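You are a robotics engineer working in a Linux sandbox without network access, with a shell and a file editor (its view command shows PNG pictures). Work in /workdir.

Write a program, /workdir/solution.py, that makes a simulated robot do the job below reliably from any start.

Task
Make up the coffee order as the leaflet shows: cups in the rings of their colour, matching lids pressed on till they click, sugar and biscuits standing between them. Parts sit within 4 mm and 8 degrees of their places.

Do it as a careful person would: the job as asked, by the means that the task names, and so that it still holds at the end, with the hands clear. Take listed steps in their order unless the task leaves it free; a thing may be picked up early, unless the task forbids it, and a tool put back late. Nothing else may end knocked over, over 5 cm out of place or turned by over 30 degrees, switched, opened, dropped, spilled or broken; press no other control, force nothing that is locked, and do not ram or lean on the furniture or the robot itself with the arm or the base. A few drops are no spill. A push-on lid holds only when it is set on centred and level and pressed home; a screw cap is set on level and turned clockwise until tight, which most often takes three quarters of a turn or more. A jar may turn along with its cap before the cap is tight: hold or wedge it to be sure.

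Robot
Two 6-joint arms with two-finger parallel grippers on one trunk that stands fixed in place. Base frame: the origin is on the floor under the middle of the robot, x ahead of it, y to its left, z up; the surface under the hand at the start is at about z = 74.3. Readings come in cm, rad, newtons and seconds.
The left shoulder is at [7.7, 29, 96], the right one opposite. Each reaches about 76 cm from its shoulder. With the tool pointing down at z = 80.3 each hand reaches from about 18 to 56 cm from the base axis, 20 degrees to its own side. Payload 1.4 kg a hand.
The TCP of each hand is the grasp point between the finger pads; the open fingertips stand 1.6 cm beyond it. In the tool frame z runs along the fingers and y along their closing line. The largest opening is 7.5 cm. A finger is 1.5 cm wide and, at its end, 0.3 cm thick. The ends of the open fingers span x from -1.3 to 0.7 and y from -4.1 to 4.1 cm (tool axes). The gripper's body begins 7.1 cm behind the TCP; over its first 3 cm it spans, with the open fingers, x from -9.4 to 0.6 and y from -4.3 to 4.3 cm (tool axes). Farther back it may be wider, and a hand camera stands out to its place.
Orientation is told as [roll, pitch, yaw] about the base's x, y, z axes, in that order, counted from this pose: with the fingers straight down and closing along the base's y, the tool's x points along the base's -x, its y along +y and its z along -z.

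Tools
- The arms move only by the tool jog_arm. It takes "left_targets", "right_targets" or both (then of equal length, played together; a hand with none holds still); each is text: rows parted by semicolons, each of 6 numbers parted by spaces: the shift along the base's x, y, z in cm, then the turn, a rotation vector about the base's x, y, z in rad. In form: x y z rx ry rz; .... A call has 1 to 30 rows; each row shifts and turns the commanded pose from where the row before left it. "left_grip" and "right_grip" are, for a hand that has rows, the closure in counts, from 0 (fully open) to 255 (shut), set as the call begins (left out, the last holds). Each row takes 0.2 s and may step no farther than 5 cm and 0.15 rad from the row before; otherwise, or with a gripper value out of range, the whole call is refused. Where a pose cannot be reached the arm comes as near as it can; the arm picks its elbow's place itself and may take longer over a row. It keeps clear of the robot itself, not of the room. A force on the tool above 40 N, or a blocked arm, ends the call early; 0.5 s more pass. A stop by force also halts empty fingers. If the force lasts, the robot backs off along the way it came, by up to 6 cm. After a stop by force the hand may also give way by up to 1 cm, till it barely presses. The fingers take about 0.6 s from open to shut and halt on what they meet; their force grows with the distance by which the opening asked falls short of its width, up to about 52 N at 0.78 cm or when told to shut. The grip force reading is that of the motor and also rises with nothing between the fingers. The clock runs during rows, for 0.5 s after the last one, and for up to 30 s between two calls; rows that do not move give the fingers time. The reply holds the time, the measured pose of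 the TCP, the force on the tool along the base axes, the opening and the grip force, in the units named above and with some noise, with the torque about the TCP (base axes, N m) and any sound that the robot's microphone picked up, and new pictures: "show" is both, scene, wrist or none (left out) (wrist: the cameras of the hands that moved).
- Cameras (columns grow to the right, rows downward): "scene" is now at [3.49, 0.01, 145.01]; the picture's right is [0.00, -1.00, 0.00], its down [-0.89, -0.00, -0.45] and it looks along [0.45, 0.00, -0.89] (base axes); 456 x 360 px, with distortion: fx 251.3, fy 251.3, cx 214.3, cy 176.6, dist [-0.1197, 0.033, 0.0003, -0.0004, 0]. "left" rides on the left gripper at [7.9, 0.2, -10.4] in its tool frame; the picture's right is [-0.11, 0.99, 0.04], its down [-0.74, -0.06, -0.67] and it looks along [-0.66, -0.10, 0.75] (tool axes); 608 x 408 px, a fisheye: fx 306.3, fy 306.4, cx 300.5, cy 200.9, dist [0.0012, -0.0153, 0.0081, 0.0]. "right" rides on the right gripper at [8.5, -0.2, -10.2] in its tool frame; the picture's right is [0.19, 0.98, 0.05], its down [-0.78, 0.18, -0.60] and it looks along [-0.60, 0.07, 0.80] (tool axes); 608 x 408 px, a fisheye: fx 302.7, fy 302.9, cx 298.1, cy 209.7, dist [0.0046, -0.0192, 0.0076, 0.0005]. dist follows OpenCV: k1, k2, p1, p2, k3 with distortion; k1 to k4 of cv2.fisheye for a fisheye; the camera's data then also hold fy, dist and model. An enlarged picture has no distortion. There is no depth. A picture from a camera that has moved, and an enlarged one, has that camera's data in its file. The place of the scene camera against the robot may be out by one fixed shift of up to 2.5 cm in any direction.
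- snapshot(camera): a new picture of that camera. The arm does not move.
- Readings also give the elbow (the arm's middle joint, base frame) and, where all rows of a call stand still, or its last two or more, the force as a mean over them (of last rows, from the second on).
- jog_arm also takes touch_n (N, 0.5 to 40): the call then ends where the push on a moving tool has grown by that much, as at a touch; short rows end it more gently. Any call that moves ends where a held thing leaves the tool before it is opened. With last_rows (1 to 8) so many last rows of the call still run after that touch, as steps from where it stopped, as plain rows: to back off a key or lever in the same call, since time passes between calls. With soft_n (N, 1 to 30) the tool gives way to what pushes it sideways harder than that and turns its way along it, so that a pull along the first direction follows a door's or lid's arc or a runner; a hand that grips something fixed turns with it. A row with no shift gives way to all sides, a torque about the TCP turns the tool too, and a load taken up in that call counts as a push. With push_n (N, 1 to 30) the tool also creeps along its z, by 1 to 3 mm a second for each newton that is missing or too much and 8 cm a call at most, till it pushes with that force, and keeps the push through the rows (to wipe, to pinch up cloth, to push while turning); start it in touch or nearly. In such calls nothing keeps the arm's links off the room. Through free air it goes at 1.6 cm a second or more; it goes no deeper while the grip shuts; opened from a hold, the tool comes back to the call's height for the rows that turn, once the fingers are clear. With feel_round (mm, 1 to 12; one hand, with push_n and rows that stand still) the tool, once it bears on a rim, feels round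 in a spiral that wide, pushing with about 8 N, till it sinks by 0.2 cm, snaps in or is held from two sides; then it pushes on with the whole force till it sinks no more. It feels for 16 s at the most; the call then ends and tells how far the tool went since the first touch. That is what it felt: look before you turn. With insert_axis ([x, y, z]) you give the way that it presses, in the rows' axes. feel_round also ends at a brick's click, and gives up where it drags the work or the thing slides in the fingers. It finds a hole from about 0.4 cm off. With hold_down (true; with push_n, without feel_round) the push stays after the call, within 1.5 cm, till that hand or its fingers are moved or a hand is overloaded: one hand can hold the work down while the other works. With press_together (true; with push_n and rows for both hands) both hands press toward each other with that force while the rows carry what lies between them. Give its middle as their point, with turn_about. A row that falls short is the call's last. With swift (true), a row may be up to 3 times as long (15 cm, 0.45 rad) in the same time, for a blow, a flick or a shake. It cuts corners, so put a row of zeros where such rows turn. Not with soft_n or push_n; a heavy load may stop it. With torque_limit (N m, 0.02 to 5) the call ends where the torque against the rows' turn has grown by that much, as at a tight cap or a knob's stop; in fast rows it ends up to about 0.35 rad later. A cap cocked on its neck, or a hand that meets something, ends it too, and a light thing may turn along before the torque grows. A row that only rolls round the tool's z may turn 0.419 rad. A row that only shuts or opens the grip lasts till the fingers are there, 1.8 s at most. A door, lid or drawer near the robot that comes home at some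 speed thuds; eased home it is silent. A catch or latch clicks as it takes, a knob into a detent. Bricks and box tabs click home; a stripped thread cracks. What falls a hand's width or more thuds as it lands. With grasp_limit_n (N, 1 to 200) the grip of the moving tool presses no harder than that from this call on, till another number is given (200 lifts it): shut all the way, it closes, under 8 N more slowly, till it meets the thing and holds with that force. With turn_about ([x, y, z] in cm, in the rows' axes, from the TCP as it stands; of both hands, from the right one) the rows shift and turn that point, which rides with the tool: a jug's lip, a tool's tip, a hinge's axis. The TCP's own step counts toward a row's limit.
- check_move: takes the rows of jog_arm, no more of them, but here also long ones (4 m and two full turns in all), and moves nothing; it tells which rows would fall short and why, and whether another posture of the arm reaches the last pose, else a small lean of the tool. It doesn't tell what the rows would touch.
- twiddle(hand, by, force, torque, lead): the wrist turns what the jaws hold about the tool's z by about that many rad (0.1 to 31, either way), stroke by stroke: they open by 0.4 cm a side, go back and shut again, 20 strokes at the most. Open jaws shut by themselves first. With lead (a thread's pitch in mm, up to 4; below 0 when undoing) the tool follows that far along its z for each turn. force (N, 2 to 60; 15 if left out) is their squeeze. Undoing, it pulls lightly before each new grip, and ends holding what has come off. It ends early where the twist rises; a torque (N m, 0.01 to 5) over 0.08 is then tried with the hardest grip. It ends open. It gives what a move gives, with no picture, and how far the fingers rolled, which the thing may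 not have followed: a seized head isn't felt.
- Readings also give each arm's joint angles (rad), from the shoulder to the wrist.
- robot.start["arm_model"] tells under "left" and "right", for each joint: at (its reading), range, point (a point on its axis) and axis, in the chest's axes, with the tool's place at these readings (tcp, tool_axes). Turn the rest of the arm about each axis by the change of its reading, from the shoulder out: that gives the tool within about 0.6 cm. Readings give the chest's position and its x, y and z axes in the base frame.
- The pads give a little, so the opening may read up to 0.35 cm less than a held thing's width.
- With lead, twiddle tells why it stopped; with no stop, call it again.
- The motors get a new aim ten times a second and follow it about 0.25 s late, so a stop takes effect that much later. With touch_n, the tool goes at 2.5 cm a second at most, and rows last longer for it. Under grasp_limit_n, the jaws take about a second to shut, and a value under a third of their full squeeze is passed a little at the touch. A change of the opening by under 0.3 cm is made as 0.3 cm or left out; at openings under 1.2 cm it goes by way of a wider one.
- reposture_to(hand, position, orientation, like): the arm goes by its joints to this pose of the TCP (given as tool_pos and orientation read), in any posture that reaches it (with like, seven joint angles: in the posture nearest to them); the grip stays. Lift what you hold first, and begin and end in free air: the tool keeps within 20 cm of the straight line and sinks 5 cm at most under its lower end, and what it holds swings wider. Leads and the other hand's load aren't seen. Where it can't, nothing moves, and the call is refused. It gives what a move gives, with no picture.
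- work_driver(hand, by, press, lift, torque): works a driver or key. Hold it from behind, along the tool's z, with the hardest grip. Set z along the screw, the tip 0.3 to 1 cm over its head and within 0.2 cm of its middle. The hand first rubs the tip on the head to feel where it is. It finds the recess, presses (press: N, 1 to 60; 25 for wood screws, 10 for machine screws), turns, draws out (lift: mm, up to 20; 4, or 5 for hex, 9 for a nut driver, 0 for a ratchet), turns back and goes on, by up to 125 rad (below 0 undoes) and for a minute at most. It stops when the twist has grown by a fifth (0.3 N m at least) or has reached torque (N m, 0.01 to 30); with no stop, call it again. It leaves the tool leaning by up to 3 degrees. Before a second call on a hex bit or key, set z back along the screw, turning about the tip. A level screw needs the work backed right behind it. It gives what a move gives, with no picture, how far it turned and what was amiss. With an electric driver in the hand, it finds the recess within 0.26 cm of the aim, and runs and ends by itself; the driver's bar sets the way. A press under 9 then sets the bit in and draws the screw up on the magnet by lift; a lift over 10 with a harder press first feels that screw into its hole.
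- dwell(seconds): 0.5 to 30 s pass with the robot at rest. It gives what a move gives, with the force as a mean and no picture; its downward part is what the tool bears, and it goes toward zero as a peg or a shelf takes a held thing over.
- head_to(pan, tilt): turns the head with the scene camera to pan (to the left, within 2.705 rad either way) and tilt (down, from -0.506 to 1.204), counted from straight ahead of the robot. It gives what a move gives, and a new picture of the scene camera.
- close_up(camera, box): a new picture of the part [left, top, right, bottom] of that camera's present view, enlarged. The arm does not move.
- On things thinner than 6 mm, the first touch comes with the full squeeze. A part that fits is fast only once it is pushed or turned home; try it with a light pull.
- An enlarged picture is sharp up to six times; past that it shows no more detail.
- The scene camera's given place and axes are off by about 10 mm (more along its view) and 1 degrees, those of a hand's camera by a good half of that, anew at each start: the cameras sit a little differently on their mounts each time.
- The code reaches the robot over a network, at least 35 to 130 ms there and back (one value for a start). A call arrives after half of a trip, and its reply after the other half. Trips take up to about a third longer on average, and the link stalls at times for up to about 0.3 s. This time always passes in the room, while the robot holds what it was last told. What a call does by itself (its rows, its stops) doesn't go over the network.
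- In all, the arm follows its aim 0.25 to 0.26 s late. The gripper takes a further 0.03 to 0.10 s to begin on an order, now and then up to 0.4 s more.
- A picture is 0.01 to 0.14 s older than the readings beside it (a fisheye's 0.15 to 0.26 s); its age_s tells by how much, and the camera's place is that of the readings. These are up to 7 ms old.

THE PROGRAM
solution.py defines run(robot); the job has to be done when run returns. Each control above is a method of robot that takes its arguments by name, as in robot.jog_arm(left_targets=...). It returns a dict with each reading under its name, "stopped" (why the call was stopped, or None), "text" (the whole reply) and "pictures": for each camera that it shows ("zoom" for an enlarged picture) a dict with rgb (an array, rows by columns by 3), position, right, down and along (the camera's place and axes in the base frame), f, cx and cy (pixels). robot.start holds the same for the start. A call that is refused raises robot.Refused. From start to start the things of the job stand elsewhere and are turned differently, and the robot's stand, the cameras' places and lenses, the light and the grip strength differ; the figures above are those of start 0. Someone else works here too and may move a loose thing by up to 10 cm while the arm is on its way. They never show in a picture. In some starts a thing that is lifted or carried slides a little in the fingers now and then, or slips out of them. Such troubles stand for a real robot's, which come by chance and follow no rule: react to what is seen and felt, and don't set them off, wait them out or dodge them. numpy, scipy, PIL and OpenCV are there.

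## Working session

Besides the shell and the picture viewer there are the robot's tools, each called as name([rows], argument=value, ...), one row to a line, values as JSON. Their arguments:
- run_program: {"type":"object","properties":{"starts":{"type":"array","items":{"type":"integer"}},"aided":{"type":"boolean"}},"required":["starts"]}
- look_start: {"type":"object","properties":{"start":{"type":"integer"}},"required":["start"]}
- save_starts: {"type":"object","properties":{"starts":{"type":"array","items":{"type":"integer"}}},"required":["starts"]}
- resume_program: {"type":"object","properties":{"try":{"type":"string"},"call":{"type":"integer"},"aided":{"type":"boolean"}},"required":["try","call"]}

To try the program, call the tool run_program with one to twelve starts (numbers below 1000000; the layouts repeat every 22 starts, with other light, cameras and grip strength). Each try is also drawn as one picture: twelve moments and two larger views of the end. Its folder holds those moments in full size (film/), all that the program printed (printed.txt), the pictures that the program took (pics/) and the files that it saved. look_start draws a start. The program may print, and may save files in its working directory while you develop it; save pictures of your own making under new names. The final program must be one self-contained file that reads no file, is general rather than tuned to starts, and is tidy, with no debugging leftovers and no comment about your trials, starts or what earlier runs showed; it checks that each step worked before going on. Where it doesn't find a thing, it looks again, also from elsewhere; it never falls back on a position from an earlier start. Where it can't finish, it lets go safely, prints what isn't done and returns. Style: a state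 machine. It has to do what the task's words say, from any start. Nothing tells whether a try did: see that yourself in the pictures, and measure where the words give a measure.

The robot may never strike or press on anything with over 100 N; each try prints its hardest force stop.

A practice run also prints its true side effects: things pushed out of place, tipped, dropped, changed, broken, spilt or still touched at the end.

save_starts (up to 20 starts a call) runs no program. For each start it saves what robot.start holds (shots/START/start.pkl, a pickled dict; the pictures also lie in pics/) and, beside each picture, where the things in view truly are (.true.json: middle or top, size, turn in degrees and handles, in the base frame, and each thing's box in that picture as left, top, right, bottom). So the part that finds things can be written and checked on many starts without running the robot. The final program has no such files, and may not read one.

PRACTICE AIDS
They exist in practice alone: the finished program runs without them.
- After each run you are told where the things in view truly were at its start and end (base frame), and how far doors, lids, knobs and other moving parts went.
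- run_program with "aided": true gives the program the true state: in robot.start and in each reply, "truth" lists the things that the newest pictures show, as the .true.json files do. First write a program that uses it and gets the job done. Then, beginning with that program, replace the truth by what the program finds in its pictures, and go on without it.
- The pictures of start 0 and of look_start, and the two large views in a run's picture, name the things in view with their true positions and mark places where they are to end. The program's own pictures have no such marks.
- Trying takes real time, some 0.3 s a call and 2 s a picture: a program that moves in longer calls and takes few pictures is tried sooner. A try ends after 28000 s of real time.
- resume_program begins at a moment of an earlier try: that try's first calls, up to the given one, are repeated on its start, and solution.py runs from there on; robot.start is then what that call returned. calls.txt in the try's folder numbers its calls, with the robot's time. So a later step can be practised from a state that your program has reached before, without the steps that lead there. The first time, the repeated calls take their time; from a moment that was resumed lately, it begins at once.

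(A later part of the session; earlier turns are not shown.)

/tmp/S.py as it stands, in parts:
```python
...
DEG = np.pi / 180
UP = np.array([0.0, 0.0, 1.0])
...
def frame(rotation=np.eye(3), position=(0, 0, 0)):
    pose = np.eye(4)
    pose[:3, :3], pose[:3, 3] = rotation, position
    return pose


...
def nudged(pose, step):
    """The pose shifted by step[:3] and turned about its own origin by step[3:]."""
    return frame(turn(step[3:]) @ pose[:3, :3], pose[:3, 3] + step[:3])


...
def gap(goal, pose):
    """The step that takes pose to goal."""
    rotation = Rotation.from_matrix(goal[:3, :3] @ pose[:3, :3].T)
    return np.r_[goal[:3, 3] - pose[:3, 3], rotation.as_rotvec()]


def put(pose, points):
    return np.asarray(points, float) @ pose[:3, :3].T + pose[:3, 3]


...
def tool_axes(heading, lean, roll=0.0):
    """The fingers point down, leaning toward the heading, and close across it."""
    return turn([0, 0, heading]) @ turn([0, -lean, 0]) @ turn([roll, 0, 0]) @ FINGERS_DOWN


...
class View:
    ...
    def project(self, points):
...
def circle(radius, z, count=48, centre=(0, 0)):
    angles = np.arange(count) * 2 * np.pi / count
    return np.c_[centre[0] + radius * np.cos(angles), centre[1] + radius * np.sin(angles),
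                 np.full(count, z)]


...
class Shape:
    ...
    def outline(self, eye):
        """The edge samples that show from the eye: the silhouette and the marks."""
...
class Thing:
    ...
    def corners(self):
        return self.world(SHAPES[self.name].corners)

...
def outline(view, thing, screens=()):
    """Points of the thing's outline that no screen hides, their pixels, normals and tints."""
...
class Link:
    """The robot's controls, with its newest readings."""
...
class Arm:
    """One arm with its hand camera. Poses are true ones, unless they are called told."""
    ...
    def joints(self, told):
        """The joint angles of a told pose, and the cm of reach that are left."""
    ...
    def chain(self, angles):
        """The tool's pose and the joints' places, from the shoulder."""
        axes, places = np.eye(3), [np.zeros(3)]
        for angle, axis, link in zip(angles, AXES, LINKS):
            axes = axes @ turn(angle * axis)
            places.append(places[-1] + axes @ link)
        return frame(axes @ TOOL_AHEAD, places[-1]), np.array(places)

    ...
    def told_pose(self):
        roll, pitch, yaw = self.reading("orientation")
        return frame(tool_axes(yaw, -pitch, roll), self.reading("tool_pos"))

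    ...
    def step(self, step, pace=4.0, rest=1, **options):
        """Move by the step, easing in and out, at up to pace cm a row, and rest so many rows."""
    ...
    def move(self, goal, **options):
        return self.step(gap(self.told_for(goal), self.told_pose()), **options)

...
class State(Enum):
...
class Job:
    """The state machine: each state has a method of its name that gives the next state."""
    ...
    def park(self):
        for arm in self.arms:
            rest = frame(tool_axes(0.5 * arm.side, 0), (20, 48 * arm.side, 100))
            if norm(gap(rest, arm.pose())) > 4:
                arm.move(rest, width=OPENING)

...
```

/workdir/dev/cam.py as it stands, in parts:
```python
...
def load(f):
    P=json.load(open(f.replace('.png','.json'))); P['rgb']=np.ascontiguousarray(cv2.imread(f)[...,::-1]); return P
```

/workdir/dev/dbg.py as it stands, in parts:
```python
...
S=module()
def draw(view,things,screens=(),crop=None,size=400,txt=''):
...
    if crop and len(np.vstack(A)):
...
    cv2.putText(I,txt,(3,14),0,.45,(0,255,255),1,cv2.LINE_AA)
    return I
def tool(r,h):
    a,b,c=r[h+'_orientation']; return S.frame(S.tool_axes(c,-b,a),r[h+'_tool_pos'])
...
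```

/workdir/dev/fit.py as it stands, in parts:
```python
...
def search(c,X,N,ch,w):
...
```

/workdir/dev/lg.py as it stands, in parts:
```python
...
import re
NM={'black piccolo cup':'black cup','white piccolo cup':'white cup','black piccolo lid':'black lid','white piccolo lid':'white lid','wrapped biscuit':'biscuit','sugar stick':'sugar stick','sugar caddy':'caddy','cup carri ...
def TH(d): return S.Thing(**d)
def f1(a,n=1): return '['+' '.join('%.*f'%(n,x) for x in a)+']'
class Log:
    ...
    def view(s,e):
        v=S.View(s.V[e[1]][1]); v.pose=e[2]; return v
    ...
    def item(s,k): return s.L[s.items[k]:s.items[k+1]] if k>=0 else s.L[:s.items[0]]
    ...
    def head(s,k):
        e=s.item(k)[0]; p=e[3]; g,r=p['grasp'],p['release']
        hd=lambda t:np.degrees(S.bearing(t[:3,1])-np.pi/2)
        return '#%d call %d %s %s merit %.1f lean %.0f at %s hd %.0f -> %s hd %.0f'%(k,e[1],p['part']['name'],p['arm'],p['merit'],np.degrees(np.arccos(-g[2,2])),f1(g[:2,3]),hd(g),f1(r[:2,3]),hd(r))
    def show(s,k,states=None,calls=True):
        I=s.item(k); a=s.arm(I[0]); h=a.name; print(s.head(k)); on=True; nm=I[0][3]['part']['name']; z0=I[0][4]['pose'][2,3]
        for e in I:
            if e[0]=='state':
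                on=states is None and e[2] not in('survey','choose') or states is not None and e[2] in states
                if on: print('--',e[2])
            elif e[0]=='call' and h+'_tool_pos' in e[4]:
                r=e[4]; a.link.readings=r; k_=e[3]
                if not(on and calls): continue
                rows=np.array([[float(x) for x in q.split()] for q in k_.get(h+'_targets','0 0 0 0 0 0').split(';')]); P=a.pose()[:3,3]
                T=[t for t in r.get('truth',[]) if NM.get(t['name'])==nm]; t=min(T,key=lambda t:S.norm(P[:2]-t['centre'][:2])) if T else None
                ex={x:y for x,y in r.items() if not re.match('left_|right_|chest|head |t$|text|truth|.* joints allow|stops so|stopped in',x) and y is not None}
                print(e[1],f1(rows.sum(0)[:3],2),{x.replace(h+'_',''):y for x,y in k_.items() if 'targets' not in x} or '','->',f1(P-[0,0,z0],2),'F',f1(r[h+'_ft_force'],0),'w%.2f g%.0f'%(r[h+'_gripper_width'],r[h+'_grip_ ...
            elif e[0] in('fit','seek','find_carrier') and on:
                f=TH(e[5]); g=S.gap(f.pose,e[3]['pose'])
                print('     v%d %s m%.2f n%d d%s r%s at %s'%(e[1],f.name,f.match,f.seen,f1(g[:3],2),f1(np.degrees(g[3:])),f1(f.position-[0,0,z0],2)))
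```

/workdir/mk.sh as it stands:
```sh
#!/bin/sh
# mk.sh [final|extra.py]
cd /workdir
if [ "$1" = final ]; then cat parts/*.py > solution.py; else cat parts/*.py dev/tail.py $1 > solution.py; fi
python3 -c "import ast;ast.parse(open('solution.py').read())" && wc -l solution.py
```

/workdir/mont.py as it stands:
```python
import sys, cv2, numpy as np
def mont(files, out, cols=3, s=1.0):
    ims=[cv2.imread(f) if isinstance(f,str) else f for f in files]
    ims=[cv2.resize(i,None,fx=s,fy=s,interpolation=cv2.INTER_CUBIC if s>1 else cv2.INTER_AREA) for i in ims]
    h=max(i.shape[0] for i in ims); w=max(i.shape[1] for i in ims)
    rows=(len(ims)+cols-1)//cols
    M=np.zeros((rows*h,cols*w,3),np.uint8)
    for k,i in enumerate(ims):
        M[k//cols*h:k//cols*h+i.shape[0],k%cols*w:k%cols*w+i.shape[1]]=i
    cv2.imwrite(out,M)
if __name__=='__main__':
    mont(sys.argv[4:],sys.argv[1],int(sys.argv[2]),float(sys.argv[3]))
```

View /workdir/v/a.png

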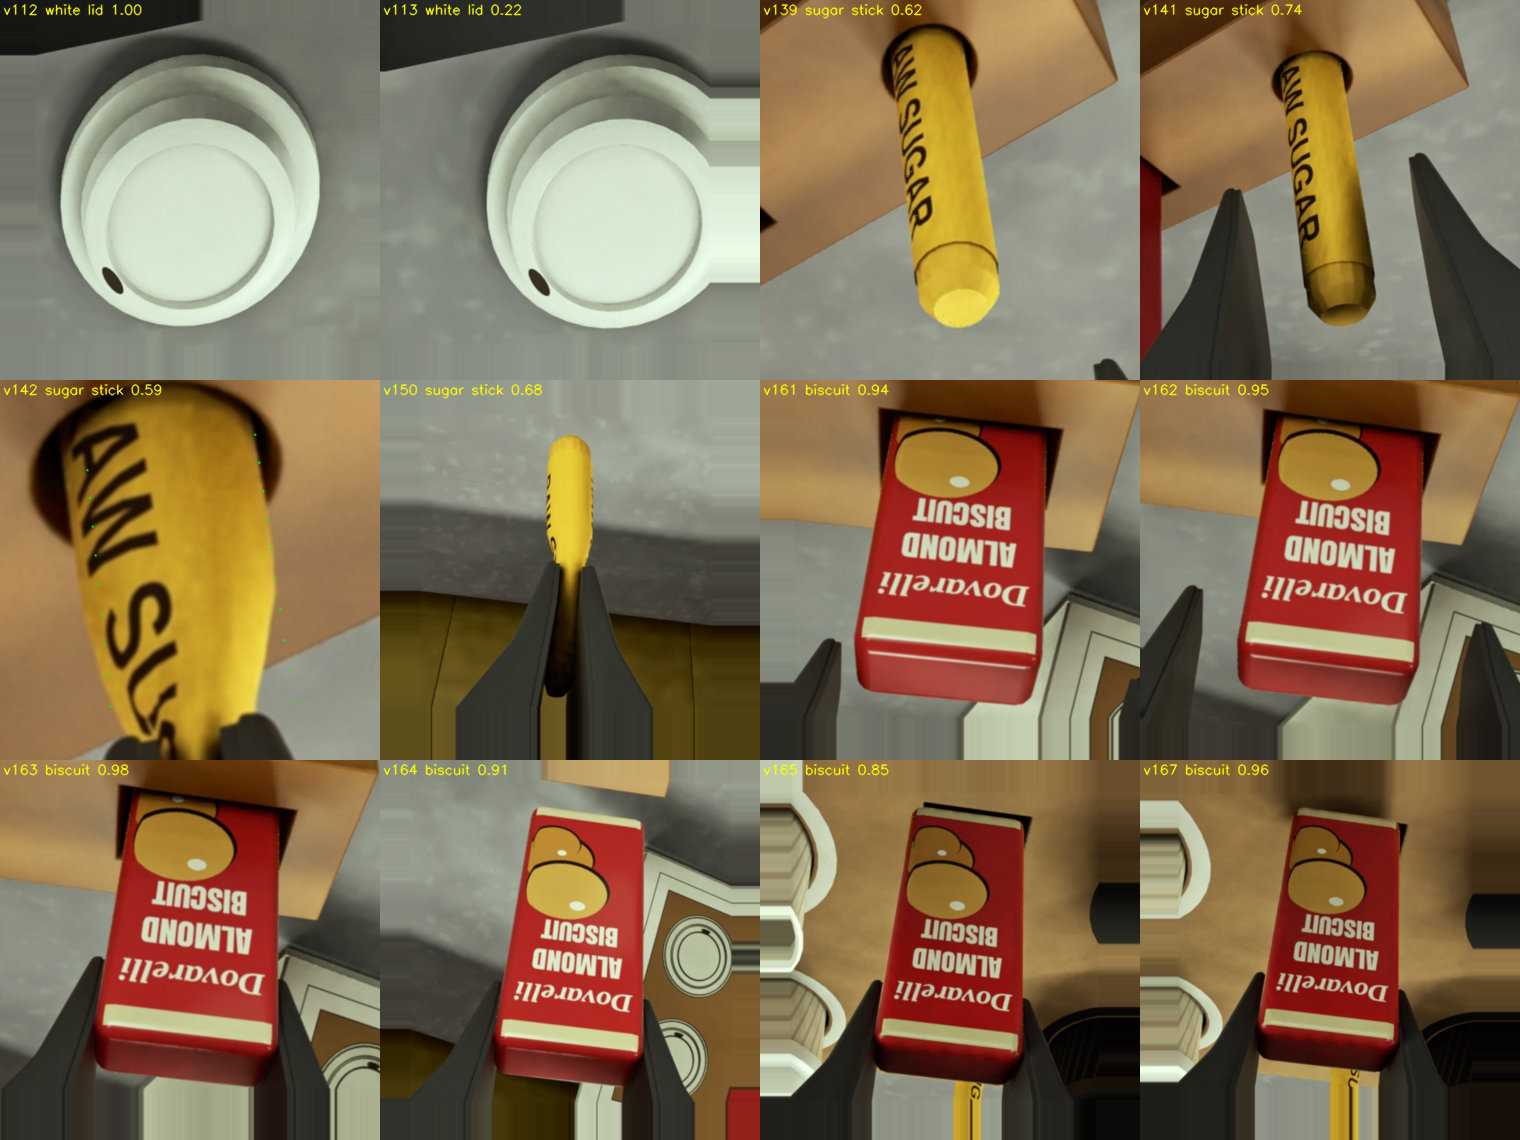

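```bash
cd /workdir/dev && export OMP_NUM_THREADS=1 && grep -n "re.match" lg.py; python3 - <<'E'
import re
s=open('lg.py').read()
s=re.sub(r"re\.match\('.*?',x\)","re.match('left_|right_|chest|head |t$|text|truth|.* joints allow|stops so|stopped in',x)",s)
open('lg.py','w').write(s)
s=open('dbg.py').read()
i=s.index('def draw'); j=s.index('def tool')
s=s[:i]+'''def draw(view,things,screens=(),crop=None,size=400,txt=''):
    I=np.clip(view.rgb,0,255).astype(np.uint8)[...,::-1]; A=[S.outline(view,t,screens)[1] for t in things]
    lo=np.zeros(2); w,h=view.size
    if crop and len(np.vstack(A)):
        B=np.vstack([view.project(t.corners()) for t in things]); w=h=(B.max(0)-B.min(0)).max()*crop; lo=(B.min(0)+B.max(0))/2-w/2
    k=size/w; I=cv2.warpAffine(I,np.array([[k,0,-k*lo[0]],[0,k,-k*lo[1]]]),(size,int(h*k)),flags=cv2.INTER_CUBIC)
    for px,col in zip(A,[(0,255,0),(255,0,255),(255,255,0),(0,0,255)]*9):
        for u in (px-lo)*k: cv2.circle(I,(int(u[0]*8),int(u[1]*8)),9,col,-1,cv2.LINE_AA,3)
    cv2.putText(I,txt,(3,14),0,.45,(0,255,255),1,cv2.LINE_AA)
    return I
'''+s[j:]
open('dbg.py','w').write(s)
E
python3 - <<'E'
from lg import *
g=Log('7:4')
g.show(6,states=['approach']); print([e[4]['right_joint angles'] for e in g.item(6) if e[0]=='call' and e[1] in(305,306)],[e[4]['right_elbow'] for e in g.item(6) if e[0]=='call' and e[1] in(305,306)])
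g.show(8,states=['grasp']); g.show(9,states=['grasp'])
for r in('7:4','7:8','7:2'):
    g=Log(r); o=[]
    for k in range(len(g.items)-1):
        I=g.item(k); h=I[0][3]['arm']; p=I[0][3]['part']
        o+=['%s %.2f/%.0f'%(p['name'].split()[-1],e[4][h+'_gripper_width']/p['scale'],e[4][h+'_grip_force']) for e in I if e[0]=='call' and 'grasp_limit_n' in e[3]]
    print(r,o)
    print([(e[1],[v[:70] for k,v in e[4].items() if 'reach' in k]) for e in g.L if e[0]=='call' and any('reach' in k for k in e[4])])
E
```

```text
39:                ex={x:y for x,y in r.items() if not re.match('left_|right_|chest|head|t$|text|truth',x) and y is not None}
#6 call 304 white lid right merit 2.0 lean 20 at [24.8 -35.3] hd -16 -> [26.8 -2.7] hd 53
-- approach
305 [4.47 12.90 -11.60] {'grip': 11} -> [24.25 -37.22 15.92] F [0 -1 0] w7.18 g0 T[23.8 -35.2 75.2]0 {'right hand out of reach, approached as far as the arm can': "row 6 (row 6: the arm would meet the robot's body; short by 1.4 cm and 0.035 rad)"}
306 [0.59 1.84 -11.57]  -> [24.25 -37.21 15.92] F [1 -1 0] w7.18 g0 T[23.8 -35.2 75.2]0 {'right hand out of reach, approached as far as the arm can': "row 1 (row 1: the arm would meet the robot's body; short by 0.3 cm and 0.0 rad)"}
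     v110 white lid m0.98 n49 d[0.11 -0.02 -0.13] r[-0.0 -0.0 0.0] at [24.87 -35.36 -0.14]
308 [0.70 1.81 -12.21]  -> [24.25 -37.21 15.92] F [1 -1 -0] w7.18 g0 T[23.8 -35.2 75.2]0 {'right hand out of reach, approached as far as the arm can': "row 1 (row 1: the arm would meet the robot's body; short by 0.3 cm and 0.0 rad)"}
     v111 white lid m0.98 n49 d[-0.00 0.01 0.02] r[-0.0 -0.0 0.0] at [24.87 -35.36 -0.12]
[[-0.394, -0.419, 0.0, 2.452, 0.812, 1.527, -0.131], [-0.394, -0.419, 0.0, 2.45, 0.812, 1.527, -0.131]] [[-2.1, -26.58, 120.12], [-1.99, -26.6, 120.1]]
#8 call 334 black lid left merit 2.0 lean 20 at [43.8 33.9] hd 6 -> [33.5 11.3] hd -34
-- grasp
340 [-0.02 -0.09 -0.79]  -> [43.69 33.84 3.13] F [-2 1 1] w7.18 g0 T[42.8 34.0 75.2]0 
341 [0.08 -0.02 -0.69]  -> [43.82 33.68 2.42] F [-0 0 1] w7.18 g0 T[42.8 34.0 75.2]0 
     v126 black lid m0.79 n46 d[0.04 0.01 -0.08] r[0.1 -0.6 0.0] at [43.80 33.84 -0.09]
343 [0.00 0.00 0.00] {'grasp_limit_n': 10, 'grip': 255} -> [43.84 33.85 2.47] F [0 -1 1] w5.35 g10 T[42.8 33.9 75.2]0 {'stopped': 'stopped in row 5 (left hand): the held thing left the tool; the commanded pose is now the measured one'}
     v127 black lid m0.86 n44 d[0.04 0.02 -0.02] r[0.0 -0.1 -0.0] at [43.87 33.87 -0.06]
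345 [-0.03 0.04 9.88]  -> [43.64 33.75 12.03] F [0 0 -1] w5.35 g11 T[42.6 33.9 84.7]1 
     v128 black lid m0.88 n45 d[-0.02 0.01 0.01] r[0.1 -0.2 -0.0] at [43.62 33.78 9.51]
#9 call 375 sugar stick left merit 1.8 lean 20 at [51.7 28.0] hd -2 -> [36.2 1.4] hd -43
-- grasp
381 [-0.64 -0.01 -0.80]  -> [50.76 28.04 9.51] F [6 1 -0] w3.05 g0 T[50.6 28.1 78.7] 
382 [0.05 0.01 -0.81]  -> [50.95 28.06 9.10] F [-0 1 0] w3.05 g0 T[50.6 28.1 78.7] 
383 [-0.14 -0.01 -0.78]  -> [50.82 28.04 8.26] F [-2 -0 -0] w3.05 g0 T[50.6 28.1 78.7] 
384 [-0.02 0.01 -0.79]  -> [50.74 28.07 7.62] F [-4 0 1] w3.05 g0 T[50.6 28.1 78.7] 
385 [0.07 -0.02 -0.35]  -> [50.89 28.03 7.23] F [-0 0 1] w3.05 g0 T[50.6 28.1 78.7] 
     v141 sugar stick m0.74 n43 d[0.17 0.07 -0.35] r[0.3 -0.8 0.0] at [50.98 28.12 1.14]
387 [0.00 0.00 0.00] {'grasp_limit_n': 6, 'grip': 255} -> [50.87 28.03 7.06] F [1 0 0] w0.35 g20 T[50.6 28.2 78.7] 
     v142 sugar stick m0.59 n10 d[0.35 0.14 0.00] r[0.7 -0.2 0.0] at [51.28 28.17 0.96]
389 [-0.00 0.07 9.57]  -> [50.66 28.05 15.97] F [-1 -0 -1] w0.35 g20 T[50.4 28.2 87.5] 
     v143 sugar stick m0.74 n37 d[-0.53 -0.00 0.50] r[-0.8 -3.1 0.0] at [50.49 28.20 10.37]
391 [0.00 0.00 0.00] {'grip': 0} -> [50.77 28.04 16.18] F [1 -0 -0] w7.48 g0 T[48.5 33.2 75.0] 
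7:4 ['cup 5.99/12', 'cup 5.96/12', 'cup 6.04/13', 'cup 6.01/12', 'lid 5.31/12', 'lid 5.31/8', 'lid 0.03/0', 'lid 0.00/0', 'lid 5.37/10', 'stick 0.35/20', 'stick 0.54/7', 'biscuit 2.98/6', 'biscuit 0.00/0', 'biscuit 0.00/9']
[(305, ["row 6 (row 6: the arm would meet the robot's body; short by 1.4 cm and"]), (306, ["row 1 (row 1: the arm would meet the robot's body; short by 0.3 cm and"]), (308, ["row 1 (row 1: the arm would meet the robot's body; short by 0.3 cm and"]), (310, ["row 1 (row 1: the arm would meet the robot's body; short by 0.4 cm and"]), (314, ["row 1 (row 1: the arm would meet the robot's body; short by 0.4 cm and"]), (320, ["row 6 (row 6: the arm would meet the robot's body; short by 1.7 cm and"]), (321, ["row 2 (row 2: the arm would meet the robot's body; short by 0.9 cm and"]), (323, ["row 1 (row 1: the arm would meet the robot's body; short by 0.4 cm and"]), (325, ["row 1 (row 1: the arm would meet the robot's body; short by 0.3 cm and"]), (329, ["row 1 (row 1: the arm would meet the robot's body; short by 0.4 cm and"])]
7:8 ['cup 6.10/13', 'cup 5.99/13', 'cup 6.05/10', 'cup 6.03/8', 'lid 5.33/7', 'lid 5.29/14', 'lid 0.01/0', 'lid 0.00/0', 'lid 5.28/14', 'stick 0.37/20', 'stick 0.46/9', 'stick 0.20/22', 'biscuit 2.98/7', 'biscuit 2.96/8']
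[(301, ["row 7 (row 7: the arm would meet the robot's body; short by 0.7 cm and"]), (303, ["row 1 (row 1: the arm would meet the robot's body; short by 0.7 cm and"]), (305, ["row 1 (row 1: the arm would meet the robot's body; short by 0.4 cm and"]), (316, ["row 7 (row 7: the arm would meet the robot's body; short by 0.6 cm and"]), (318, ["row 1 (row 1: the arm would meet the robot's body; short by 0.9 cm and"]), (320, ["row 1 (row 1: the arm would meet the robot's body; short by 0.4 cm and"])]
7:2 ['cup 6.04/8', 'cup 6.07/10', 'cup 6.04/13', 'cup 6.07/12', 'lid 6.54/13', 'lid 5.31/12', 'lid 5.66/0', 'lid 6.57/8', 'stick 0.15/26', 'biscuit 2.99/6', 'biscuit 2.99/6']
[(325, ["row 1 (row 1: the arm can't take that pose from this posture; short by"])]
```

```bash
cd /workdir/dev && export OMP_NUM_THREADS=1 && python3 - <<'E'
from lg import *
g=Log('7:8')
g.show(3,states=['grasp','carry'])
g=Log('7:2')
for k in range(len(g.items)-1): print(g.head(k))
p=None
for e in g.L:
    if e[0]=='call':
        c=[t['centre'] for t in e[4].get('truth',[]) if t['name']=='cup carrier']
        if c and (p is None or S.norm(np.subtract(c[0],p))>.25): print(e[1],c[0]); p=c[0]
g.show(4,states=['approach','grasp'])
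print({t['name']:t['size'] for t in Log('7:8').start['truth']})
E
```

```text
#3 call 175 black cup left merit 2.0 lean 20 at [31.4 24.7] hd -12 -> [35.8 11.8] hd -31
-- grasp
181 [0.11 0.04 -0.80]  -> [31.33 24.90 7.82] F [1 -0 1] w7.50 g0 T[30.8 25.0 76.4]0 
182 [0.06 -0.02 -0.80]  -> [31.44 24.89 7.10] F [-1 -1 1] w7.50 g0 T[30.8 25.0 76.4]0 
183 [-0.06 -0.00 -0.80]  -> [31.41 24.85 6.38] F [-0 0 0] w7.50 g0 T[30.8 25.0 76.4]0 
184 [-0.03 0.03 -0.31]  -> [31.23 24.97 5.96] F [-1 -0 2] w7.50 g0 T[30.8 25.0 76.4]0 
     v68 black cup m0.74 n78 d[-0.12 0.04 0.24] r[-0.0 -0.2 0.0] at [31.26 24.93 -0.01]
186 [0.00 0.00 0.00] {'grasp_limit_n': 10, 'grip': 255} -> [31.24 24.95 5.84] F [-1 0 -0] w6.46 g8 T[30.8 25.1 76.4]0 
     v69 black cup m0.74 n66 d[-0.08 0.03 0.14] r[-0.0 0.1 -0.0] at [31.19 24.98 0.01]
188 [0.10 0.00 10.21]  -> [31.44 24.89 15.97] F [1 -0 -1] w4.53 g0 T[30.3 23.5 76.4]0 {'stopped': 'stopped in row 12 (left hand): the held thing left the tool; the commanded pose is now the measured one'}
     v70 black cup m0.22 n17 d[0.35 -0.05 -0.05] r[0.2 0.2 0.0] at [31.77 24.85 10.09]
-- carry
190 [4.25 -12.85 0.44]  -> [35.89 11.77 16.43] F [5 -0 1] w0.00 g45 T[45.1 10.8 76.8]0 
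#0 call 38 white cup left merit 1.6 lean 25 at [40.2 -14.0] hd -52 -> [37.1 13.0] hd -29
#1 call 82 white cup right merit 1.1 lean 34 at [48.6 -13.9] hd 21 -> [45.5 13.0] hd 47
#2 call 129 black cup left merit 1.6 lean 15 at [30.3 27.2] hd -7 -> [37.1 -1.3] hd -45
#3 call 172 black cup left merit 1.6 lean 15 at [45.3 25.0] hd -7 -> [45.5 -1.3] hd -38
#4 call 215 white lid right merit 1.3 lean 30 at [55.0 -27.7] hd 3 -> [45.3 12.8] hd 47
#5 call 256 white lid right merit 1.9 lean 20 at [40.7 -25.2] hd 8 -> [37.1 13.0] hd 54
#6 call 294 black lid left merit 2.0 lean 20 at [32.8 39.3] hd 19 -> [37.1 -1.3] hd -45
#7 call 332 black lid left merit 2.0 lean 20 at [50.7 44.5] hd 18 -> [45.6 -1.3] hd -38
#8 call 372 sugar stick left merit 1.4 lean 15 at [55.8 33.1] hd 16 -> [39.4 5.8] hd -36
#9 call 389 sugar stick left merit 1.4 lean 25 at [51.2 2.3] hd -8 -> [39.4 5.8] hd -36
#10 call 396 sugar stick left merit 1.4 lean 25 at [50.7 2.3] hd 16 -> [43.2 5.9] hd -33
#11 call 403 sugar stick left merit 1.4 lean 25 at [50.6 2.3] hd 16 -> [43.2 5.9] hd -33
#12 call 410 biscuit left merit 1.2 lean 30 at [57.9 28.0] hd 25 -> [47.0 5.9] hd 0
#13 call 448 biscuit right merit 0.7 lean 38 at [63.4 -13.5] hd 35 -> [35.6 5.8] hd 0
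1 [41.7, 6.3, 74.6]
246 [42.3, 7.0, 74.6]
247 [44.5, 9.6, 74.6]
284 [44.8, 10.0, 74.6]
285 [47.2, 13.1, 74.6]
365 [47.3, 13.6, 74.6]
369 [47.1, 13.8, 74.6]
#4 call 215 white lid right merit 1.3 lean 30 at [55.0 -27.7] hd 3 -> [45.3 12.8] hd 47
-- approach
216 [35.33 20.31 -12.84] {'grip': 24} -> [54.73 -27.87 14.55] F [-2 -0 -0] w6.91 g0 T[55.6 -27.4 74.0]0 
217 [0.34 0.21 -10.22]  -> [55.39 -27.66 4.57] F [0 1 1] w6.91 g0 T[55.6 -27.4 74.0]0 
     v79 white lid m0.85 n50 d[-0.15 0.22 0.01] r[-0.0 -0.0 -0.0] at [55.15 -27.49 0.00]
219 [-0.52 0.17 -0.74]  -> [54.66 -27.39 3.53] F [2 0 3] w6.91 g0 T[55.6 -27.4 74.0]0 
     v80 white lid m0.87 n52 d[-0.03 -0.02 0.01] r[-0.0 -0.0 -0.0] at [55.12 -27.51 0.01]
-- grasp
221 [0.18 -0.13 -0.80]  -> [54.72 -27.52 2.86] F [-1 0 1] w6.91 g0 T[55.6 -27.4 74.0]0 
222 [0.12 0.00 -0.59]  -> [54.86 -27.36 2.10] F [-6 -1 1] w6.91 g0 T[55.6 -27.4 74.0]0 
     v81 white lid m0.85 n51 d[0.06 -0.19 -0.03] r[-0.3 -0.4 -0.0] at [55.18 -27.69 -0.01]
224 [0.00 0.00 0.00] {'grasp_limit_n': 10, 'grip': 255} -> [54.95 -27.54 2.18] F [0 0 -0] w6.02 g13 T[55.8 -27.2 74.0]0 
     v82 white lid m0.90 n52 d[0.12 0.03 -0.04] r[-0.0 0.1 0.0] at [55.38 -27.48 0.03]
226 [-0.16 -0.04 10.09]  -> [54.66 -27.60 11.41] F [0 -0 -0] w6.02 g13 T[55.4 -27.5 83.2]1 
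     v83 white lid m0.86 n50 d[-0.02 -0.01 0.01] r[0.1 -0.0 0.0] at [55.04 -27.58 9.26]Traceback (most recent call last):
  File "<stdin>", line 12, in <module>
KeyError: 'size'
```

```bash
cd /workdir && cat > /tmp/x.py <<'E'
def _cal(self):
    self.park()
    for arm in self.arms:
        sd = arm.side
        # map of the body limit
        out = []
        for lean, z, az, sw in [(l, z, 0, 0) for l in (0, 10, 20, 30, 40) for z in (78, 84, 90)] + [(20, 90, a, s) for a in (-50, -25, 25, 50) for s in (0,)] + [(20, 90, a, s) for a in (-25,0,25) for s in (-80, -40, 40, 80)]:
            if sd < 0 and (lean, z) != (20, 90) or sd < 0 and sw: continue
            d = np.array([np.cos(az * DEG * sd), np.sin(az * DEG * sd), 0])
            p = arm.shoulder * (1, 1, 0) + 30 * d + z * UP
            P = frame(tool_axes((az + sw) * DEG * sd, lean * DEG), p)
            mid = frame(tool_axes(0.5 * sd, 0), (34, 44 * sd, 100))
            rows = [gap(mid, arm.told_pose()), gap(P, mid)] + [np.r_[-d, 0, 0, 0]] * 20
            r = self.link.robot.check_move(**{arm.name + "_targets": ";".join(" ".join(f"{v:.5f}" for v in row) for row in rows)})
            out.append((lean, z, az, sw, r["text"]))
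        pickle.dump(out, open(arm.name + ".pkl", "wb"))
    arm = self.arms[0]
    for p, hd, l in (((40, 48), 0.5, 20), ((36, 50), -0.4, 30)):
        arm.move(frame(tool_axes(hd, l * DEG), (*p, 82)), width=0)
        for i in range(22):
            r = arm.step(np.r_[0, 0, -.5, 0, 0, 0], rest=2)
            if norm(r["left_mean force"]) > 14: break
        for s in (np.r_[-.7, 0, 0, 0, 0, 0], np.r_[0, -.7, 0, 0, 0, 0], np.r_[0, 0, 0, .06, 0, 0], np.r_[0, 0, 0, 0, .06, 0]):
            arm.step(s, rest=2); arm.step(-2 * s, rest=2); arm.step(s, rest=2)
        arm.step(np.r_[0, 0, 12, 0, 0, 0])
    return State.DONE
Job.calibrate = _cal
E
./mk.sh /tmp/x.py; rm -rf runs/00[245]_*; cd dev; python3 - <<'E'
from lg import *
for r in('7:8','7:4','7:2'):
    g=Log(r); T={}
    for e in g.L:
        if e[0]=='call':
            for t in e[4].get('truth',[]): T.setdefault(t['name'].split()[-1],{k:v for k,v in t.items() if k not in('name','box','centre','yaw','tilt')})
    print(T)
E
```

```text
1186 solution.py
{'carrier': {'size': [26.2, 19.4, 3.2], 'foot_top_z': [73.0, 76.3]}, 'cup': {'size': [6.6, 6.6, 6.7], 'foot_top_z': [73.0, 79.7]}, 'biscuit': {'size': [3.2, 1.7, 7.7], 'foot_top_z': [73.7, 81.4]}, 'stick': {'corners': [[56.2, 37.5, 74.9], [55.1, 36.9, 74.9], [55.4, 36.3, 74.9], [56.5, 36.9, 74.9]], 'top_z': 81.7}, 'lid': {'size': [7.2, 7.2, 1.7], 'foot_top_z': [73.0, 74.8]}, 'caddy': {'size': [12.5, 4.7, 2.8], 'foot_top_z': [73.0, 75.8]}, 'leaflet': {'size': [43.8, 20.1, 27.6], 'foot_top_z': [73.0, 100.7]}, 'bottle': {'size': [8.8, 8.8, 17.0], 'foot_top_z': [89.0, 106.0]}, 'printer': {'size': [11.0, 23.1, 9.5], 'foot_top_z': [89.0, 98.6]}}
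{'carrier': {'size': [24.4, 18.0, 3.0], 'foot_top_z': [74.4, 77.4]}, 'cup': {'size': [6.2, 6.2, 6.2], 'foot_top_z': [74.4, 80.6]}, 'biscuit': {'size': [3.0, 1.6, 7.2], 'foot_top_z': [75.0, 82.2]}, 'stick': {'corners': [[50.5, 28.8, 76.1], [50.0, 28.4, 76.1], [50.7, 27.5, 76.1], [51.2, 27.9, 80.3]], 'top_z': 82.4}, 'lid': {'size': [6.7, 6.7, 1.6], 'foot_top_z': [74.4, 76.0]}, 'caddy': {'size': [11.6, 4.4, 2.6], 'foot_top_z': [74.4, 77.0]}, 'leaflet': {'size': [39.3, 18.0, 24.8], 'foot_top_z': [74.4, 99.2]}, 'printer': {'size': [10.7, 22.3, 9.2], 'foot_top_z': [90.4, 99.6]}, 'bottle': {'size': [8.8, 8.8, 17.0], 'foot_top_z': [90.4, 107.4]}}
{'carrier': {'size': [22.6, 16.7, 2.8], 'foot_top_z': [73.2, 76.0]}, 'cup': {'size': [5.7, 5.7, 5.7], 'foot_top_z': [73.2, 79.0]}, 'biscuit': {'size': [2.8, 1.5, 6.7], 'foot_top_z': [73.8, 80.5]}, 'stick': {'corners': [[55.9, 34.1, 80.7], [55.9, 33.0, 80.7], [56.5, 33.0, 73.8], [56.5, 34.1, 73.8]], 'top_z': 80.7}, 'lid': {'size': [6.2, 6.2, 1.5], 'foot_top_z': [73.2, 74.7]}, 'caddy': {'size': [10.8, 4.1, 2.4], 'foot_top_z': [73.2, 75.6]}, 'leaflet': {'size': [39.8, 18.3, 25.1], 'foot_top_z': [73.2, 98.4]}, 'bottle': {'size': [8.8, 8.8, 17.0], 'foot_top_z': [89.2, 106.2]}, 'printer': {'size': [10.5, 22.0, 9.1], 'foot_top_z': [89.2, 98.3]}}
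```

run_program(starts=[4], aided=true)

```text
start 4: the program ran to its end; ended at 93 s after 101 calls; force stops 0; side effects: none; picture: runs/008_start4/film.png
truly, at the start (base frame, cm): cup carrier middle [33.3, 2.5, 75.9], turned -115.0 degrees; black piccolo cup middle [31.3, 21.9, 77.5], turned -101.0 degrees; black piccolo cup middle [39.0, 22.6, 77.5], turned -105.0 degrees; white piccolo cup middle [24.7, -18.9, 77.5], turned 180.0 degrees; white piccolo cup middle [49.6, -16.5, 77.5], turned -111.0 degrees; wrapped biscuit middle [52.6, 22.5, 78.6], turned 108.0 degrees; sugar stick middle [50.6, 28.1, 78.7]; wrapped biscuit middle [52.8, -26.4, 78.6], turned 111.0 degrees; sugar stick middle [54.8, -31.9, 78.7]; black piccolo lid middle [31.3, 34.6, 75.2], turned -51.0 degrees; black piccolo lid middle [42.8, 34.0, 75.2], turned -155.0 degrees; white piccolo lid middle [23.8, -35.2, 75.2], turned 24.0 degrees; white piccolo lid middle [38.3, -27.7, 75.2], turned -6.0 degrees; sugar caddy middle [51.7, 25.1, 75.7], turned -70.0 degrees; sugar caddy middle [53.8, -29.0, 75.7], turned -69.0 degrees; leaflet middle [66.1, -1.1, 86.8], turned -88.0 degrees
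truly, at the end (base frame, cm): cup carrier middle [33.3, 2.5, 75.9], turned -115.0 degrees; black piccolo cup middle [31.3, 21.9, 77.5], turned -101.0 degrees; black piccolo cup middle [39.0, 22.6, 77.5], turned -105.0 degrees; white piccolo cup middle [24.7, -18.9, 77.5], turned 180.0 degrees; white piccolo cup middle [49.6, -16.5, 77.5], turned -111.0 degrees; wrapped biscuit middle [52.6, 22.5, 78.6], turned 108.0 degrees; sugar stick middle [50.6, 28.1, 78.7]; wrapped biscuit middle [52.8, -26.4, 78.6], turned 111.0 degrees; sugar stick middle [54.8, -31.9, 78.7]; black piccolo lid middle [31.3, 34.6, 75.2], turned -51.0 degrees; black piccolo lid middle [42.8, 34.0, 75.2], turned -155.0 degrees; white piccolo lid middle [23.8, -35.2, 75.2], turned 24.0 degrees; white piccolo lid middle [38.3, -27.7, 75.2], turned -6.0 degrees; sugar caddy middle [51.7, 25.1, 75.7], turned -70.0 degrees
calls 101 views 3 real 70 cpu 1
```

```bash
cd /workdir/dev && export OMP_NUM_THREADS=1 && cat > t14.py <<'E'
from lg import *
g=Log('8:4')
class F: pass
R=F(); R.start=g.start
for h in('left','right'):
    a=S.Arm(S.Link(R),h); sd=a.side
    O=pickle.load(open(g.dir+f'/{h}.pkl','rb'))
    if h=='left': print(O[8][4][:500])
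    for l,z,az,sw,t in O:
        m=re.search(r"row (\d+)[^;]*?(body|posture|reach|itself|limit)",t)
        if not m: print(l,z,az,sw,'ok'); continue
        r=30-(int(m[1])-2); d=np.array([np.cos(az*S.DEG*sd),np.sin(az*S.DEG*sd),0]); P=S.frame(S.tool_axes((az+sw)*S.DEG*sd,l*S.DEG),a.shoulder*(1,1,0)+r*d+z*S.UP)
        q=a.joints(P)[0]; pl=a.chain(q)[1]+a.shoulder
        print(h[0],l,z,az,sw,'r',r,m[2],'cam',f1(S.put(P,[9.2,0,-11]),0),'elb',f1(pl[2],0),'wr',f1(pl[4],0),'q',f1(q[1:],2))
h='left'; a=S.Arm(S.Link(R),h); cmd=a.told_pose(); X=[];Y=[]
for e in g.L:
    if e[0]!='call' or e[2]!='jog_arm' or h+'_targets' not in e[3]: continue
    a.link.readings=r=e[4]
    for q in e[3][h+'_targets'].split(';'): cmd=S.nudged(cmd,np.array([float(x) for x in q.split()]))
    q,_=a.joints(a.told_pose()); qc,_=a.joints(cmd); P=a.chain(q)[0]
    J=np.array([S.gap(a.chain(q+1e-4*d)[0],P)/1e-4 for d in np.eye(6)])
    w=np.r_[np.array(r.get(h+'_mean force',r[h+'_ft_force']))/100,r[h+'_moment']]
    X.append(q-qc); Y.append(J@w)
    if e[1]%4==0: print(e[1],f1(a.told_pose()[:3,3]),f1(S.gap(a.told_pose(),cmd)*[1,1,1,57,57,57]),f1(w[:3]*100),f1(w[3:],2))
X=np.array(X);Y=np.array(Y)
o=[np.polyfit(X[:,i],Y[:,i],1) for i in range(6)]
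print('K',f1([x[0] for x in o]),'corr',f1([np.corrcoef(X[:,i],Y[:,i])[0,1] for i in range(6)],2))
E
python3 t14.py
```

```text
left hand would fall short: row 13, 14, 15, 16, 17, 18, 19, 20, 21, 22 (row 13: the arm would meet the robot's body; short by 1.1 cm and 0.0 rad; no clear posture reaches the last pose from here)
l 0 78 0 0 r 13 body cam [10 30 89] elb [9 30 122] wr [23 30 95] q [0.02 1.16 0.39 0.00 0.00]
l 0 84 0 0 r 16 body cam [13 30 95] elb [6 30 122] wr [26 30 101] q [-0.09 0.93 0.73 0.00 0.00]
l 0 90 0 0 r 15 body cam [12 30 101] elb [1 30 122] wr [25 30 107] q [-0.26 0.80 1.03 0.00 0.00]
l 10 78 0 0 r 16 body cam [11 30 87] elb [7 30 122] wr [23 30 95] q [-0.05 1.20 0.24 0.00 0.00]
l 10 84 0 0 r 18 body cam [13 30 93] elb [3 30 122] wr [25 30 101] q [-0.20 1.00 0.59 0.00 0.00]
l 10 90 0 0 r 17 body cam [12 30 99] elb [-1 30 121] wr [24 30 107] q [-0.36 0.85 0.90 0.00 0.00]
l 20 78 0 0 r 23 body cam [17 30 85] elb [10 30 122] wr [27 30 95] q [0.07 1.10 0.05 0.00 0.00]
l 20 84 0 0 r 19 body cam [13 30 91] elb [-1 30 121] wr [23 30 101] q [-0.34 1.11 0.45 0.00 0.00]
l 20 90 0 0 r 19 body cam [13 30 97] elb [-4 30 120] wr [23 30 107] q [-0.46 0.92 0.76 0.00 0.00]
l 30 78 0 0 r 25 body cam [18 30 83] elb [9 30 122] wr [26 30 95] q [0.05 1.20 -0.20 0.00 0.00]
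l 30 84 0 0 r 19 body cam [12 30 89] elb [-6 30 119] wr [20 30 101] q [-0.54 1.26 0.33 0.00 0.00]
l 30 90 0 0 r 21 body cam [14 30 95] elb [-6 30 118] wr [22 30 107] q [-0.55 1.01 0.59 0.00 0.00]
l 40 78 0 0 r 25 body cam [17 30 81] elb [9 30 122] wr [24 30 94] q [0.03 1.37 -0.53 0.00 0.00]
l 40 84 0 0 r 19 body cam [11 30 87] elb [-10 30 115] wr [18 30 100] q [-0.77 1.41 0.24 0.00 0.00]
l 40 90 0 0 r 21 body cam [13 30 93] elb [-10 30 115] wr [20 30 106] q [-0.75 1.15 0.47 0.00 0.00]
l 20 90 -50 0 r 19 body cam [10 25 97] elb [-0 37 120] wr [17 17 107] q [-0.46 0.92 0.76 0.00 0.00]
l 20 90 -25 0 r 19 body cam [12 27 97] elb [-3 34 120] wr [22 23 107] q [-0.46 0.92 0.76 0.00 0.00]
l 20 90 25 0 r 19 body cam [12 33 97] elb [-3 26 120] wr [22 37 107] q [-0.46 0.92 0.76 0.00 0.00]
l 20 90 50 0 r 19 body cam [10 35 97] elb [-0 23 120] wr [17 43 107] q [-0.46 0.92 0.76 0.00 0.00]
l 20 90 -25 -80 r 13 body cam [21 36 97] elb [-6 34 118] wr [18 26 107] q [-0.57 0.96 1.16 -0.35 1.51]
l 20 90 -25 -40 r 11 body cam [11 37 97] elb [-10 36 114] wr [15 27 107] q [-0.81 1.05 1.09 -0.25 0.77]
l 20 90 -25 40 r 11 body cam [4 22 97] elb [-9 39 114] wr [14 25 107] q [-0.81 1.05 1.09 0.25 -0.77]
l 20 90 -25 80 r 13 body cam [11 14 97] elb [-4 36 118] wr [17 23 107] q [-0.57 0.96 1.16 0.35 -1.51]
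l 20 90 0 -80 r 13 body cam [17 42 97] elb [-6 29 118] wr [19 32 107] q [-0.57 0.96 1.16 -0.35 1.51]
l 20 90 0 -40 r 11 body cam [7 38 97] elb [-11 28 114] wr [16 31 107] q [-0.81 1.05 1.09 -0.25 0.77]
l 20 90 0 40 r 11 body cam [7 22 97] elb [-11 32 114] wr [16 29 107] q [-0.81 1.05 1.09 0.25 -0.77]
l 20 90 0 80 r 13 body cam [17 18 97] elb [-6 31 118] wr [19 28 107] q [-0.57 0.96 1.16 0.35 -1.51]
l 20 90 25 -80 r 13 body cam [11 46 97] elb [-4 24 118] wr [17 37 107] q [-0.57 0.96 1.16 -0.35 1.51]
l 20 90 25 -40 r 11 body cam [4 38 97] elb [-9 21 114] wr [14 35 107] q [-0.81 1.05 1.09 -0.25 0.77]
l 20 90 25 40 r 11 body cam [11 23 97] elb [-10 24 114] wr [15 33 107] q [-0.81 1.05 1.09 0.25 -0.77]
l 20 90 25 80 r 13 body cam [21 24 97] elb [-6 26 118] wr [18 34 107] q [-0.57 0.96 1.16 0.35 -1.51]
r 20 90 0 0 r 19 body cam [13 -30 97] elb [-4 -30 120] wr [23 -30 107] q [-0.46 0.92 0.76 0.00 0.00]
r 20 90 -50 0 r 19 body cam [10 -25 97] elb [-0 -37 120] wr [17 -17 107] q [-0.46 0.92 0.76 0.00 0.00]
r 20 90 -25 0 r 19 body cam [12 -27 97] elb [-3 -34 120] wr [22 -23 107] q [-0.46 0.92 0.76 0.00 0.00]
r 20 90 25 0 r 19 body cam [12 -33 97] elb [-3 -26 120] wr [22 -37 107] q [-0.46 0.92 0.76 0.00 0.00]
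r 20 90 50 0 r 19 body cam [10 -35 97] elb [-0 -23 120] wr [17 -43 107] q [-0.46 0.92 0.76 0.00 -0.00]
40 [40.0 48.0 81.9] [-0.0 0.0 0.3 -0.2 -0.1 -0.2] [-0.1 0.8 1.1] [-0.05 0.00 -0.05]
44 [40.1 48.0 79.7] [0.1 0.1 0.1 -0.2 -0.1 -0.2] [-0.4 0.6 1.2] [-0.06 0.00 -0.03]
48 [40.1 48.0 77.8] [0.1 0.1 0.2 -0.2 -0.1 -0.1] [-0.3 -0.1 0.6] [-0.06 0.03 -0.01]
52 [40.1 47.9 75.9] [0.1 -0.0 0.3 -0.2 -0.1 -0.2] [0.2 0.2 1.1] [-0.02 0.02 -0.02]
56 [40.1 48.0 75.5] [0.1 0.1 1.9 -0.1 -0.3 -0.1] [-5.5 -2.2 14.1] [0.02 -0.11 -0.03]
60 [40.2 47.9 75.5] [0.2 0.6 1.9 0.8 -0.3 0.1] [-3.6 -0.4 14.0] [-0.04 -0.05 -0.02]
64 [40.1 48.1 75.5] [0.1 0.1 1.9 0.5 -0.5 0.2] [-5.5 -3.1 12.1] [0.01 0.07 0.03]
68 [40.1 48.0 75.5] [0.1 0.0 1.9 -0.6 -0.8 -0.2] [-7.0 -2.9 14.0] [-0.02 -0.09 0.00]
72 [36.1 50.2 81.7] [0.0 0.0 0.2 0.2 0.2 -0.0] [-0.2 -0.3 1.7] [0.03 0.04 -0.01]
76 [36.1 50.3 79.7] [0.0 0.1 0.2 0.2 0.2 -0.0] [0.7 0.2 1.4] [0.00 0.03 0.01]
80 [36.1 50.3 77.6] [0.0 0.1 0.1 0.1 0.2 -0.1] [0.2 0.2 1.3] [-0.01 0.01 -0.04]
84 [36.1 50.3 75.7] [0.0 0.1 0.2 0.2 0.2 -0.0] [0.4 0.1 1.5] [0.02 0.07 -0.01]
88 [36.2 50.2 75.4] [0.1 -0.0 1.9 -0.5 -0.4 0.1] [-7.2 -3.6 16.1] [0.16 -0.05 -0.08]
92 [36.2 50.2 75.4] [0.1 0.7 1.9 -0.6 -1.0 1.1] [-6.2 1.7 15.5] [-0.06 -0.03 -0.06]
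96 [36.2 50.3 75.4] [0.1 0.1 1.9 -1.3 -0.9 1.3] [-6.8 -3.4 14.5] [0.12 -0.02 0.00]
100 [36.1 50.3 75.4] [0.1 0.1 1.9 -1.5 -1.3 1.1] [-8.9 -3.2 15.2] [0.05 -0.08 -0.06]
K [65.9 73.3 96.1 11.3 5.0 8.2] corr [0.92 0.97 0.82 0.63 0.46 0.72]
```

```bash
cd /workdir/dev && export OMP_NUM_THREADS=1 && python3 -c "import matplotlib; print(matplotlib.__version__)"; cat > t15.py <<'E'
from lg import *
def series(run,h):
    g=Log(run)
    class F: pass
    R=F(); R.start=g.start; a=S.Arm(S.Link(R),h); cmd=a.told_pose(); o=[]
    for e in g.L:
        if e[0]!='call' or e[2]!='jog_arm' or h+'_targets' not in e[3]: continue
        a.link.readings=r=e[4]
        for q in e[3][h+'_targets'].split(';'): cmd=S.nudged(cmd,np.array([float(x) for x in q.split()]))
        if 'push_n' in e[3] or r['stopped']: break
        o.append((e[1],r['t'],np.degrees(a.joints(a.told_pose())[0]),np.degrees(a.joints(cmd)[0])))
    return o
if __name__=='__main__':
  for run,h,a,b in(('7:2','right',84,126),):
    o=series(run,h)
    for p,c in zip(o,o[1:]):
        if a<=c[0]<=b: print(c[0],'%.1f'%(c[1]-p[1]),' | '.join('%5.2f %5.2f'%(np.clip(c[2][i]-p[2][i],-9,9),c[3][i]-c[2][i]) for i in range(5)))
E
python3 t15.py
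```

```text
84 2.5  0.33  0.10 |  6.70  0.39 |  6.45  0.43 | -9.00 -0.57 |  0.05 -0.15
86 1.6  0.26 -0.03 |  0.84  0.34 |  1.29  0.19 | -1.43 -0.36 | -0.37 -0.02
88 1.3  0.00 -0.17 |  1.20  0.32 |  0.28  0.24 | -1.59 -0.38 |  0.03  0.09
89 1.1 -0.28 -0.03 |  1.17  0.22 |  0.33  0.39 | -1.51 -0.40 |  0.19 -0.01
90 1.1  0.13 -0.00 |  0.84  0.42 |  0.62  0.31 | -1.34 -0.63 | -0.06 -0.05
91 0.8 -0.08  0.10 |  0.48  0.34 |  0.02  0.28 | -0.33 -0.81 |  0.05 -0.15
93 3.5  0.07  0.03 | -0.01  0.36 |  0.54 -0.26 | -0.93  0.11 | -0.06 -0.09
95 3.6 -0.09  0.01 | -9.00 -0.89 | -8.90 -0.38 |  9.00 -0.11 |  0.07 -0.12
97 4.5  9.00  0.12 |  9.00 -0.08 | -9.00 -0.15 |  9.00 -0.55 |  0.15  0.24
98 1.2  0.14  0.12 |  0.01 -0.25 |  3.47 -0.12 | -2.64 -0.78 |  0.49  0.41
99 1.3  0.07  0.08 |  0.12 -0.13 |  3.16 -0.14 | -3.58 -0.94 |  0.41  0.16
100 1.3  0.04  0.03 |  0.83 -0.26 |  1.20  0.82 | -2.31 -1.57 | -0.06 -0.04
101 1.2 -0.20  0.19 | -0.01  0.28 |  3.66 -0.46 | -3.87 -0.40 | -0.03 -0.22
102 1.0  0.33  0.02 |  0.97  0.26 | -0.12 -0.73 | -0.26 -0.28 | -0.29 -0.12
103 1.0 -0.02  0.04 |  0.06  0.20 | -0.07 -0.66 |  0.12 -0.40 |  0.01 -0.13
106 1.3 -0.03  0.07 |  1.58 -0.12 | -0.54 -0.08 | -1.21 -1.14 |  0.12 -0.34
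107 0.9  0.00  0.07 | -0.03 -0.09 | -0.04 -0.04 |  0.07 -1.21 |  0.00 -0.34
110 1.1 -0.01  0.02 |  0.25 -0.31 |  1.40 -0.35 | -2.33 -0.46 | -0.29 -0.04
111 0.9  0.06 -0.08 |  0.14 -0.16 | -0.15  0.09 |  0.18 -1.01 |  0.01  0.27
112 0.8 -0.10 -0.08 | -0.07  0.14 |  0.73 -0.16 | -1.08 -0.61 |  0.51  0.06
113 0.9 -0.01 -0.07 |  0.39  0.18 |  0.10 -0.36 |  0.03 -0.52 | -0.19  0.03
114 0.8  0.04 -0.09 |  0.45  0.16 |  0.09 -0.31 | -0.25 -0.91 | -0.01  0.02
115 0.9  0.07 -0.18 |  0.36  0.19 |  0.24 -0.19 | -1.05 -0.97 | -0.00  0.01
116 0.8 -0.18 -0.08 |  0.02  0.47 |  0.88 -0.74 | -1.02 -0.48 |  0.03 -0.04
117 0.8  0.12 -0.10 |  0.39  0.65 | -0.20 -0.91 | -0.08 -0.41 | -0.06 -0.03
118 0.9 -0.16  0.05 |  0.05  0.78 | -0.07 -1.00 |  0.02 -0.37 |  0.09 -0.11
119 0.8  0.19 -0.01 |  0.05  0.87 | -0.09 -1.00 |  0.05 -0.37 | -0.10 -0.08
120 0.9  0.00 -0.06 |  0.30  0.65 | -0.62 -0.38 |  0.49 -0.86 | -0.04 -0.02
122 1.6 -0.04 -0.02 |  0.00  0.65 |  0.20 -0.58 | -0.83 -0.03 |  0.02 -0.04
123 2.3 -0.08 -0.02 | -2.62 -0.48 | -4.65 -0.37 |  7.91  0.30 |  0.07 -0.06
126 1.8 -0.10  0.10 | -2.01 -0.08 | -9.00 -0.88 |  9.00  0.66 | -0.04 -0.43Traceback (most recent call last):
  File "<string>", line 1, in <module>
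    import matplotlib; print(matplotlib.__version__)
    ^^^^^^^^^^^^^^^^^
ModuleNotFoundError: No module named 'matplotlib'
```

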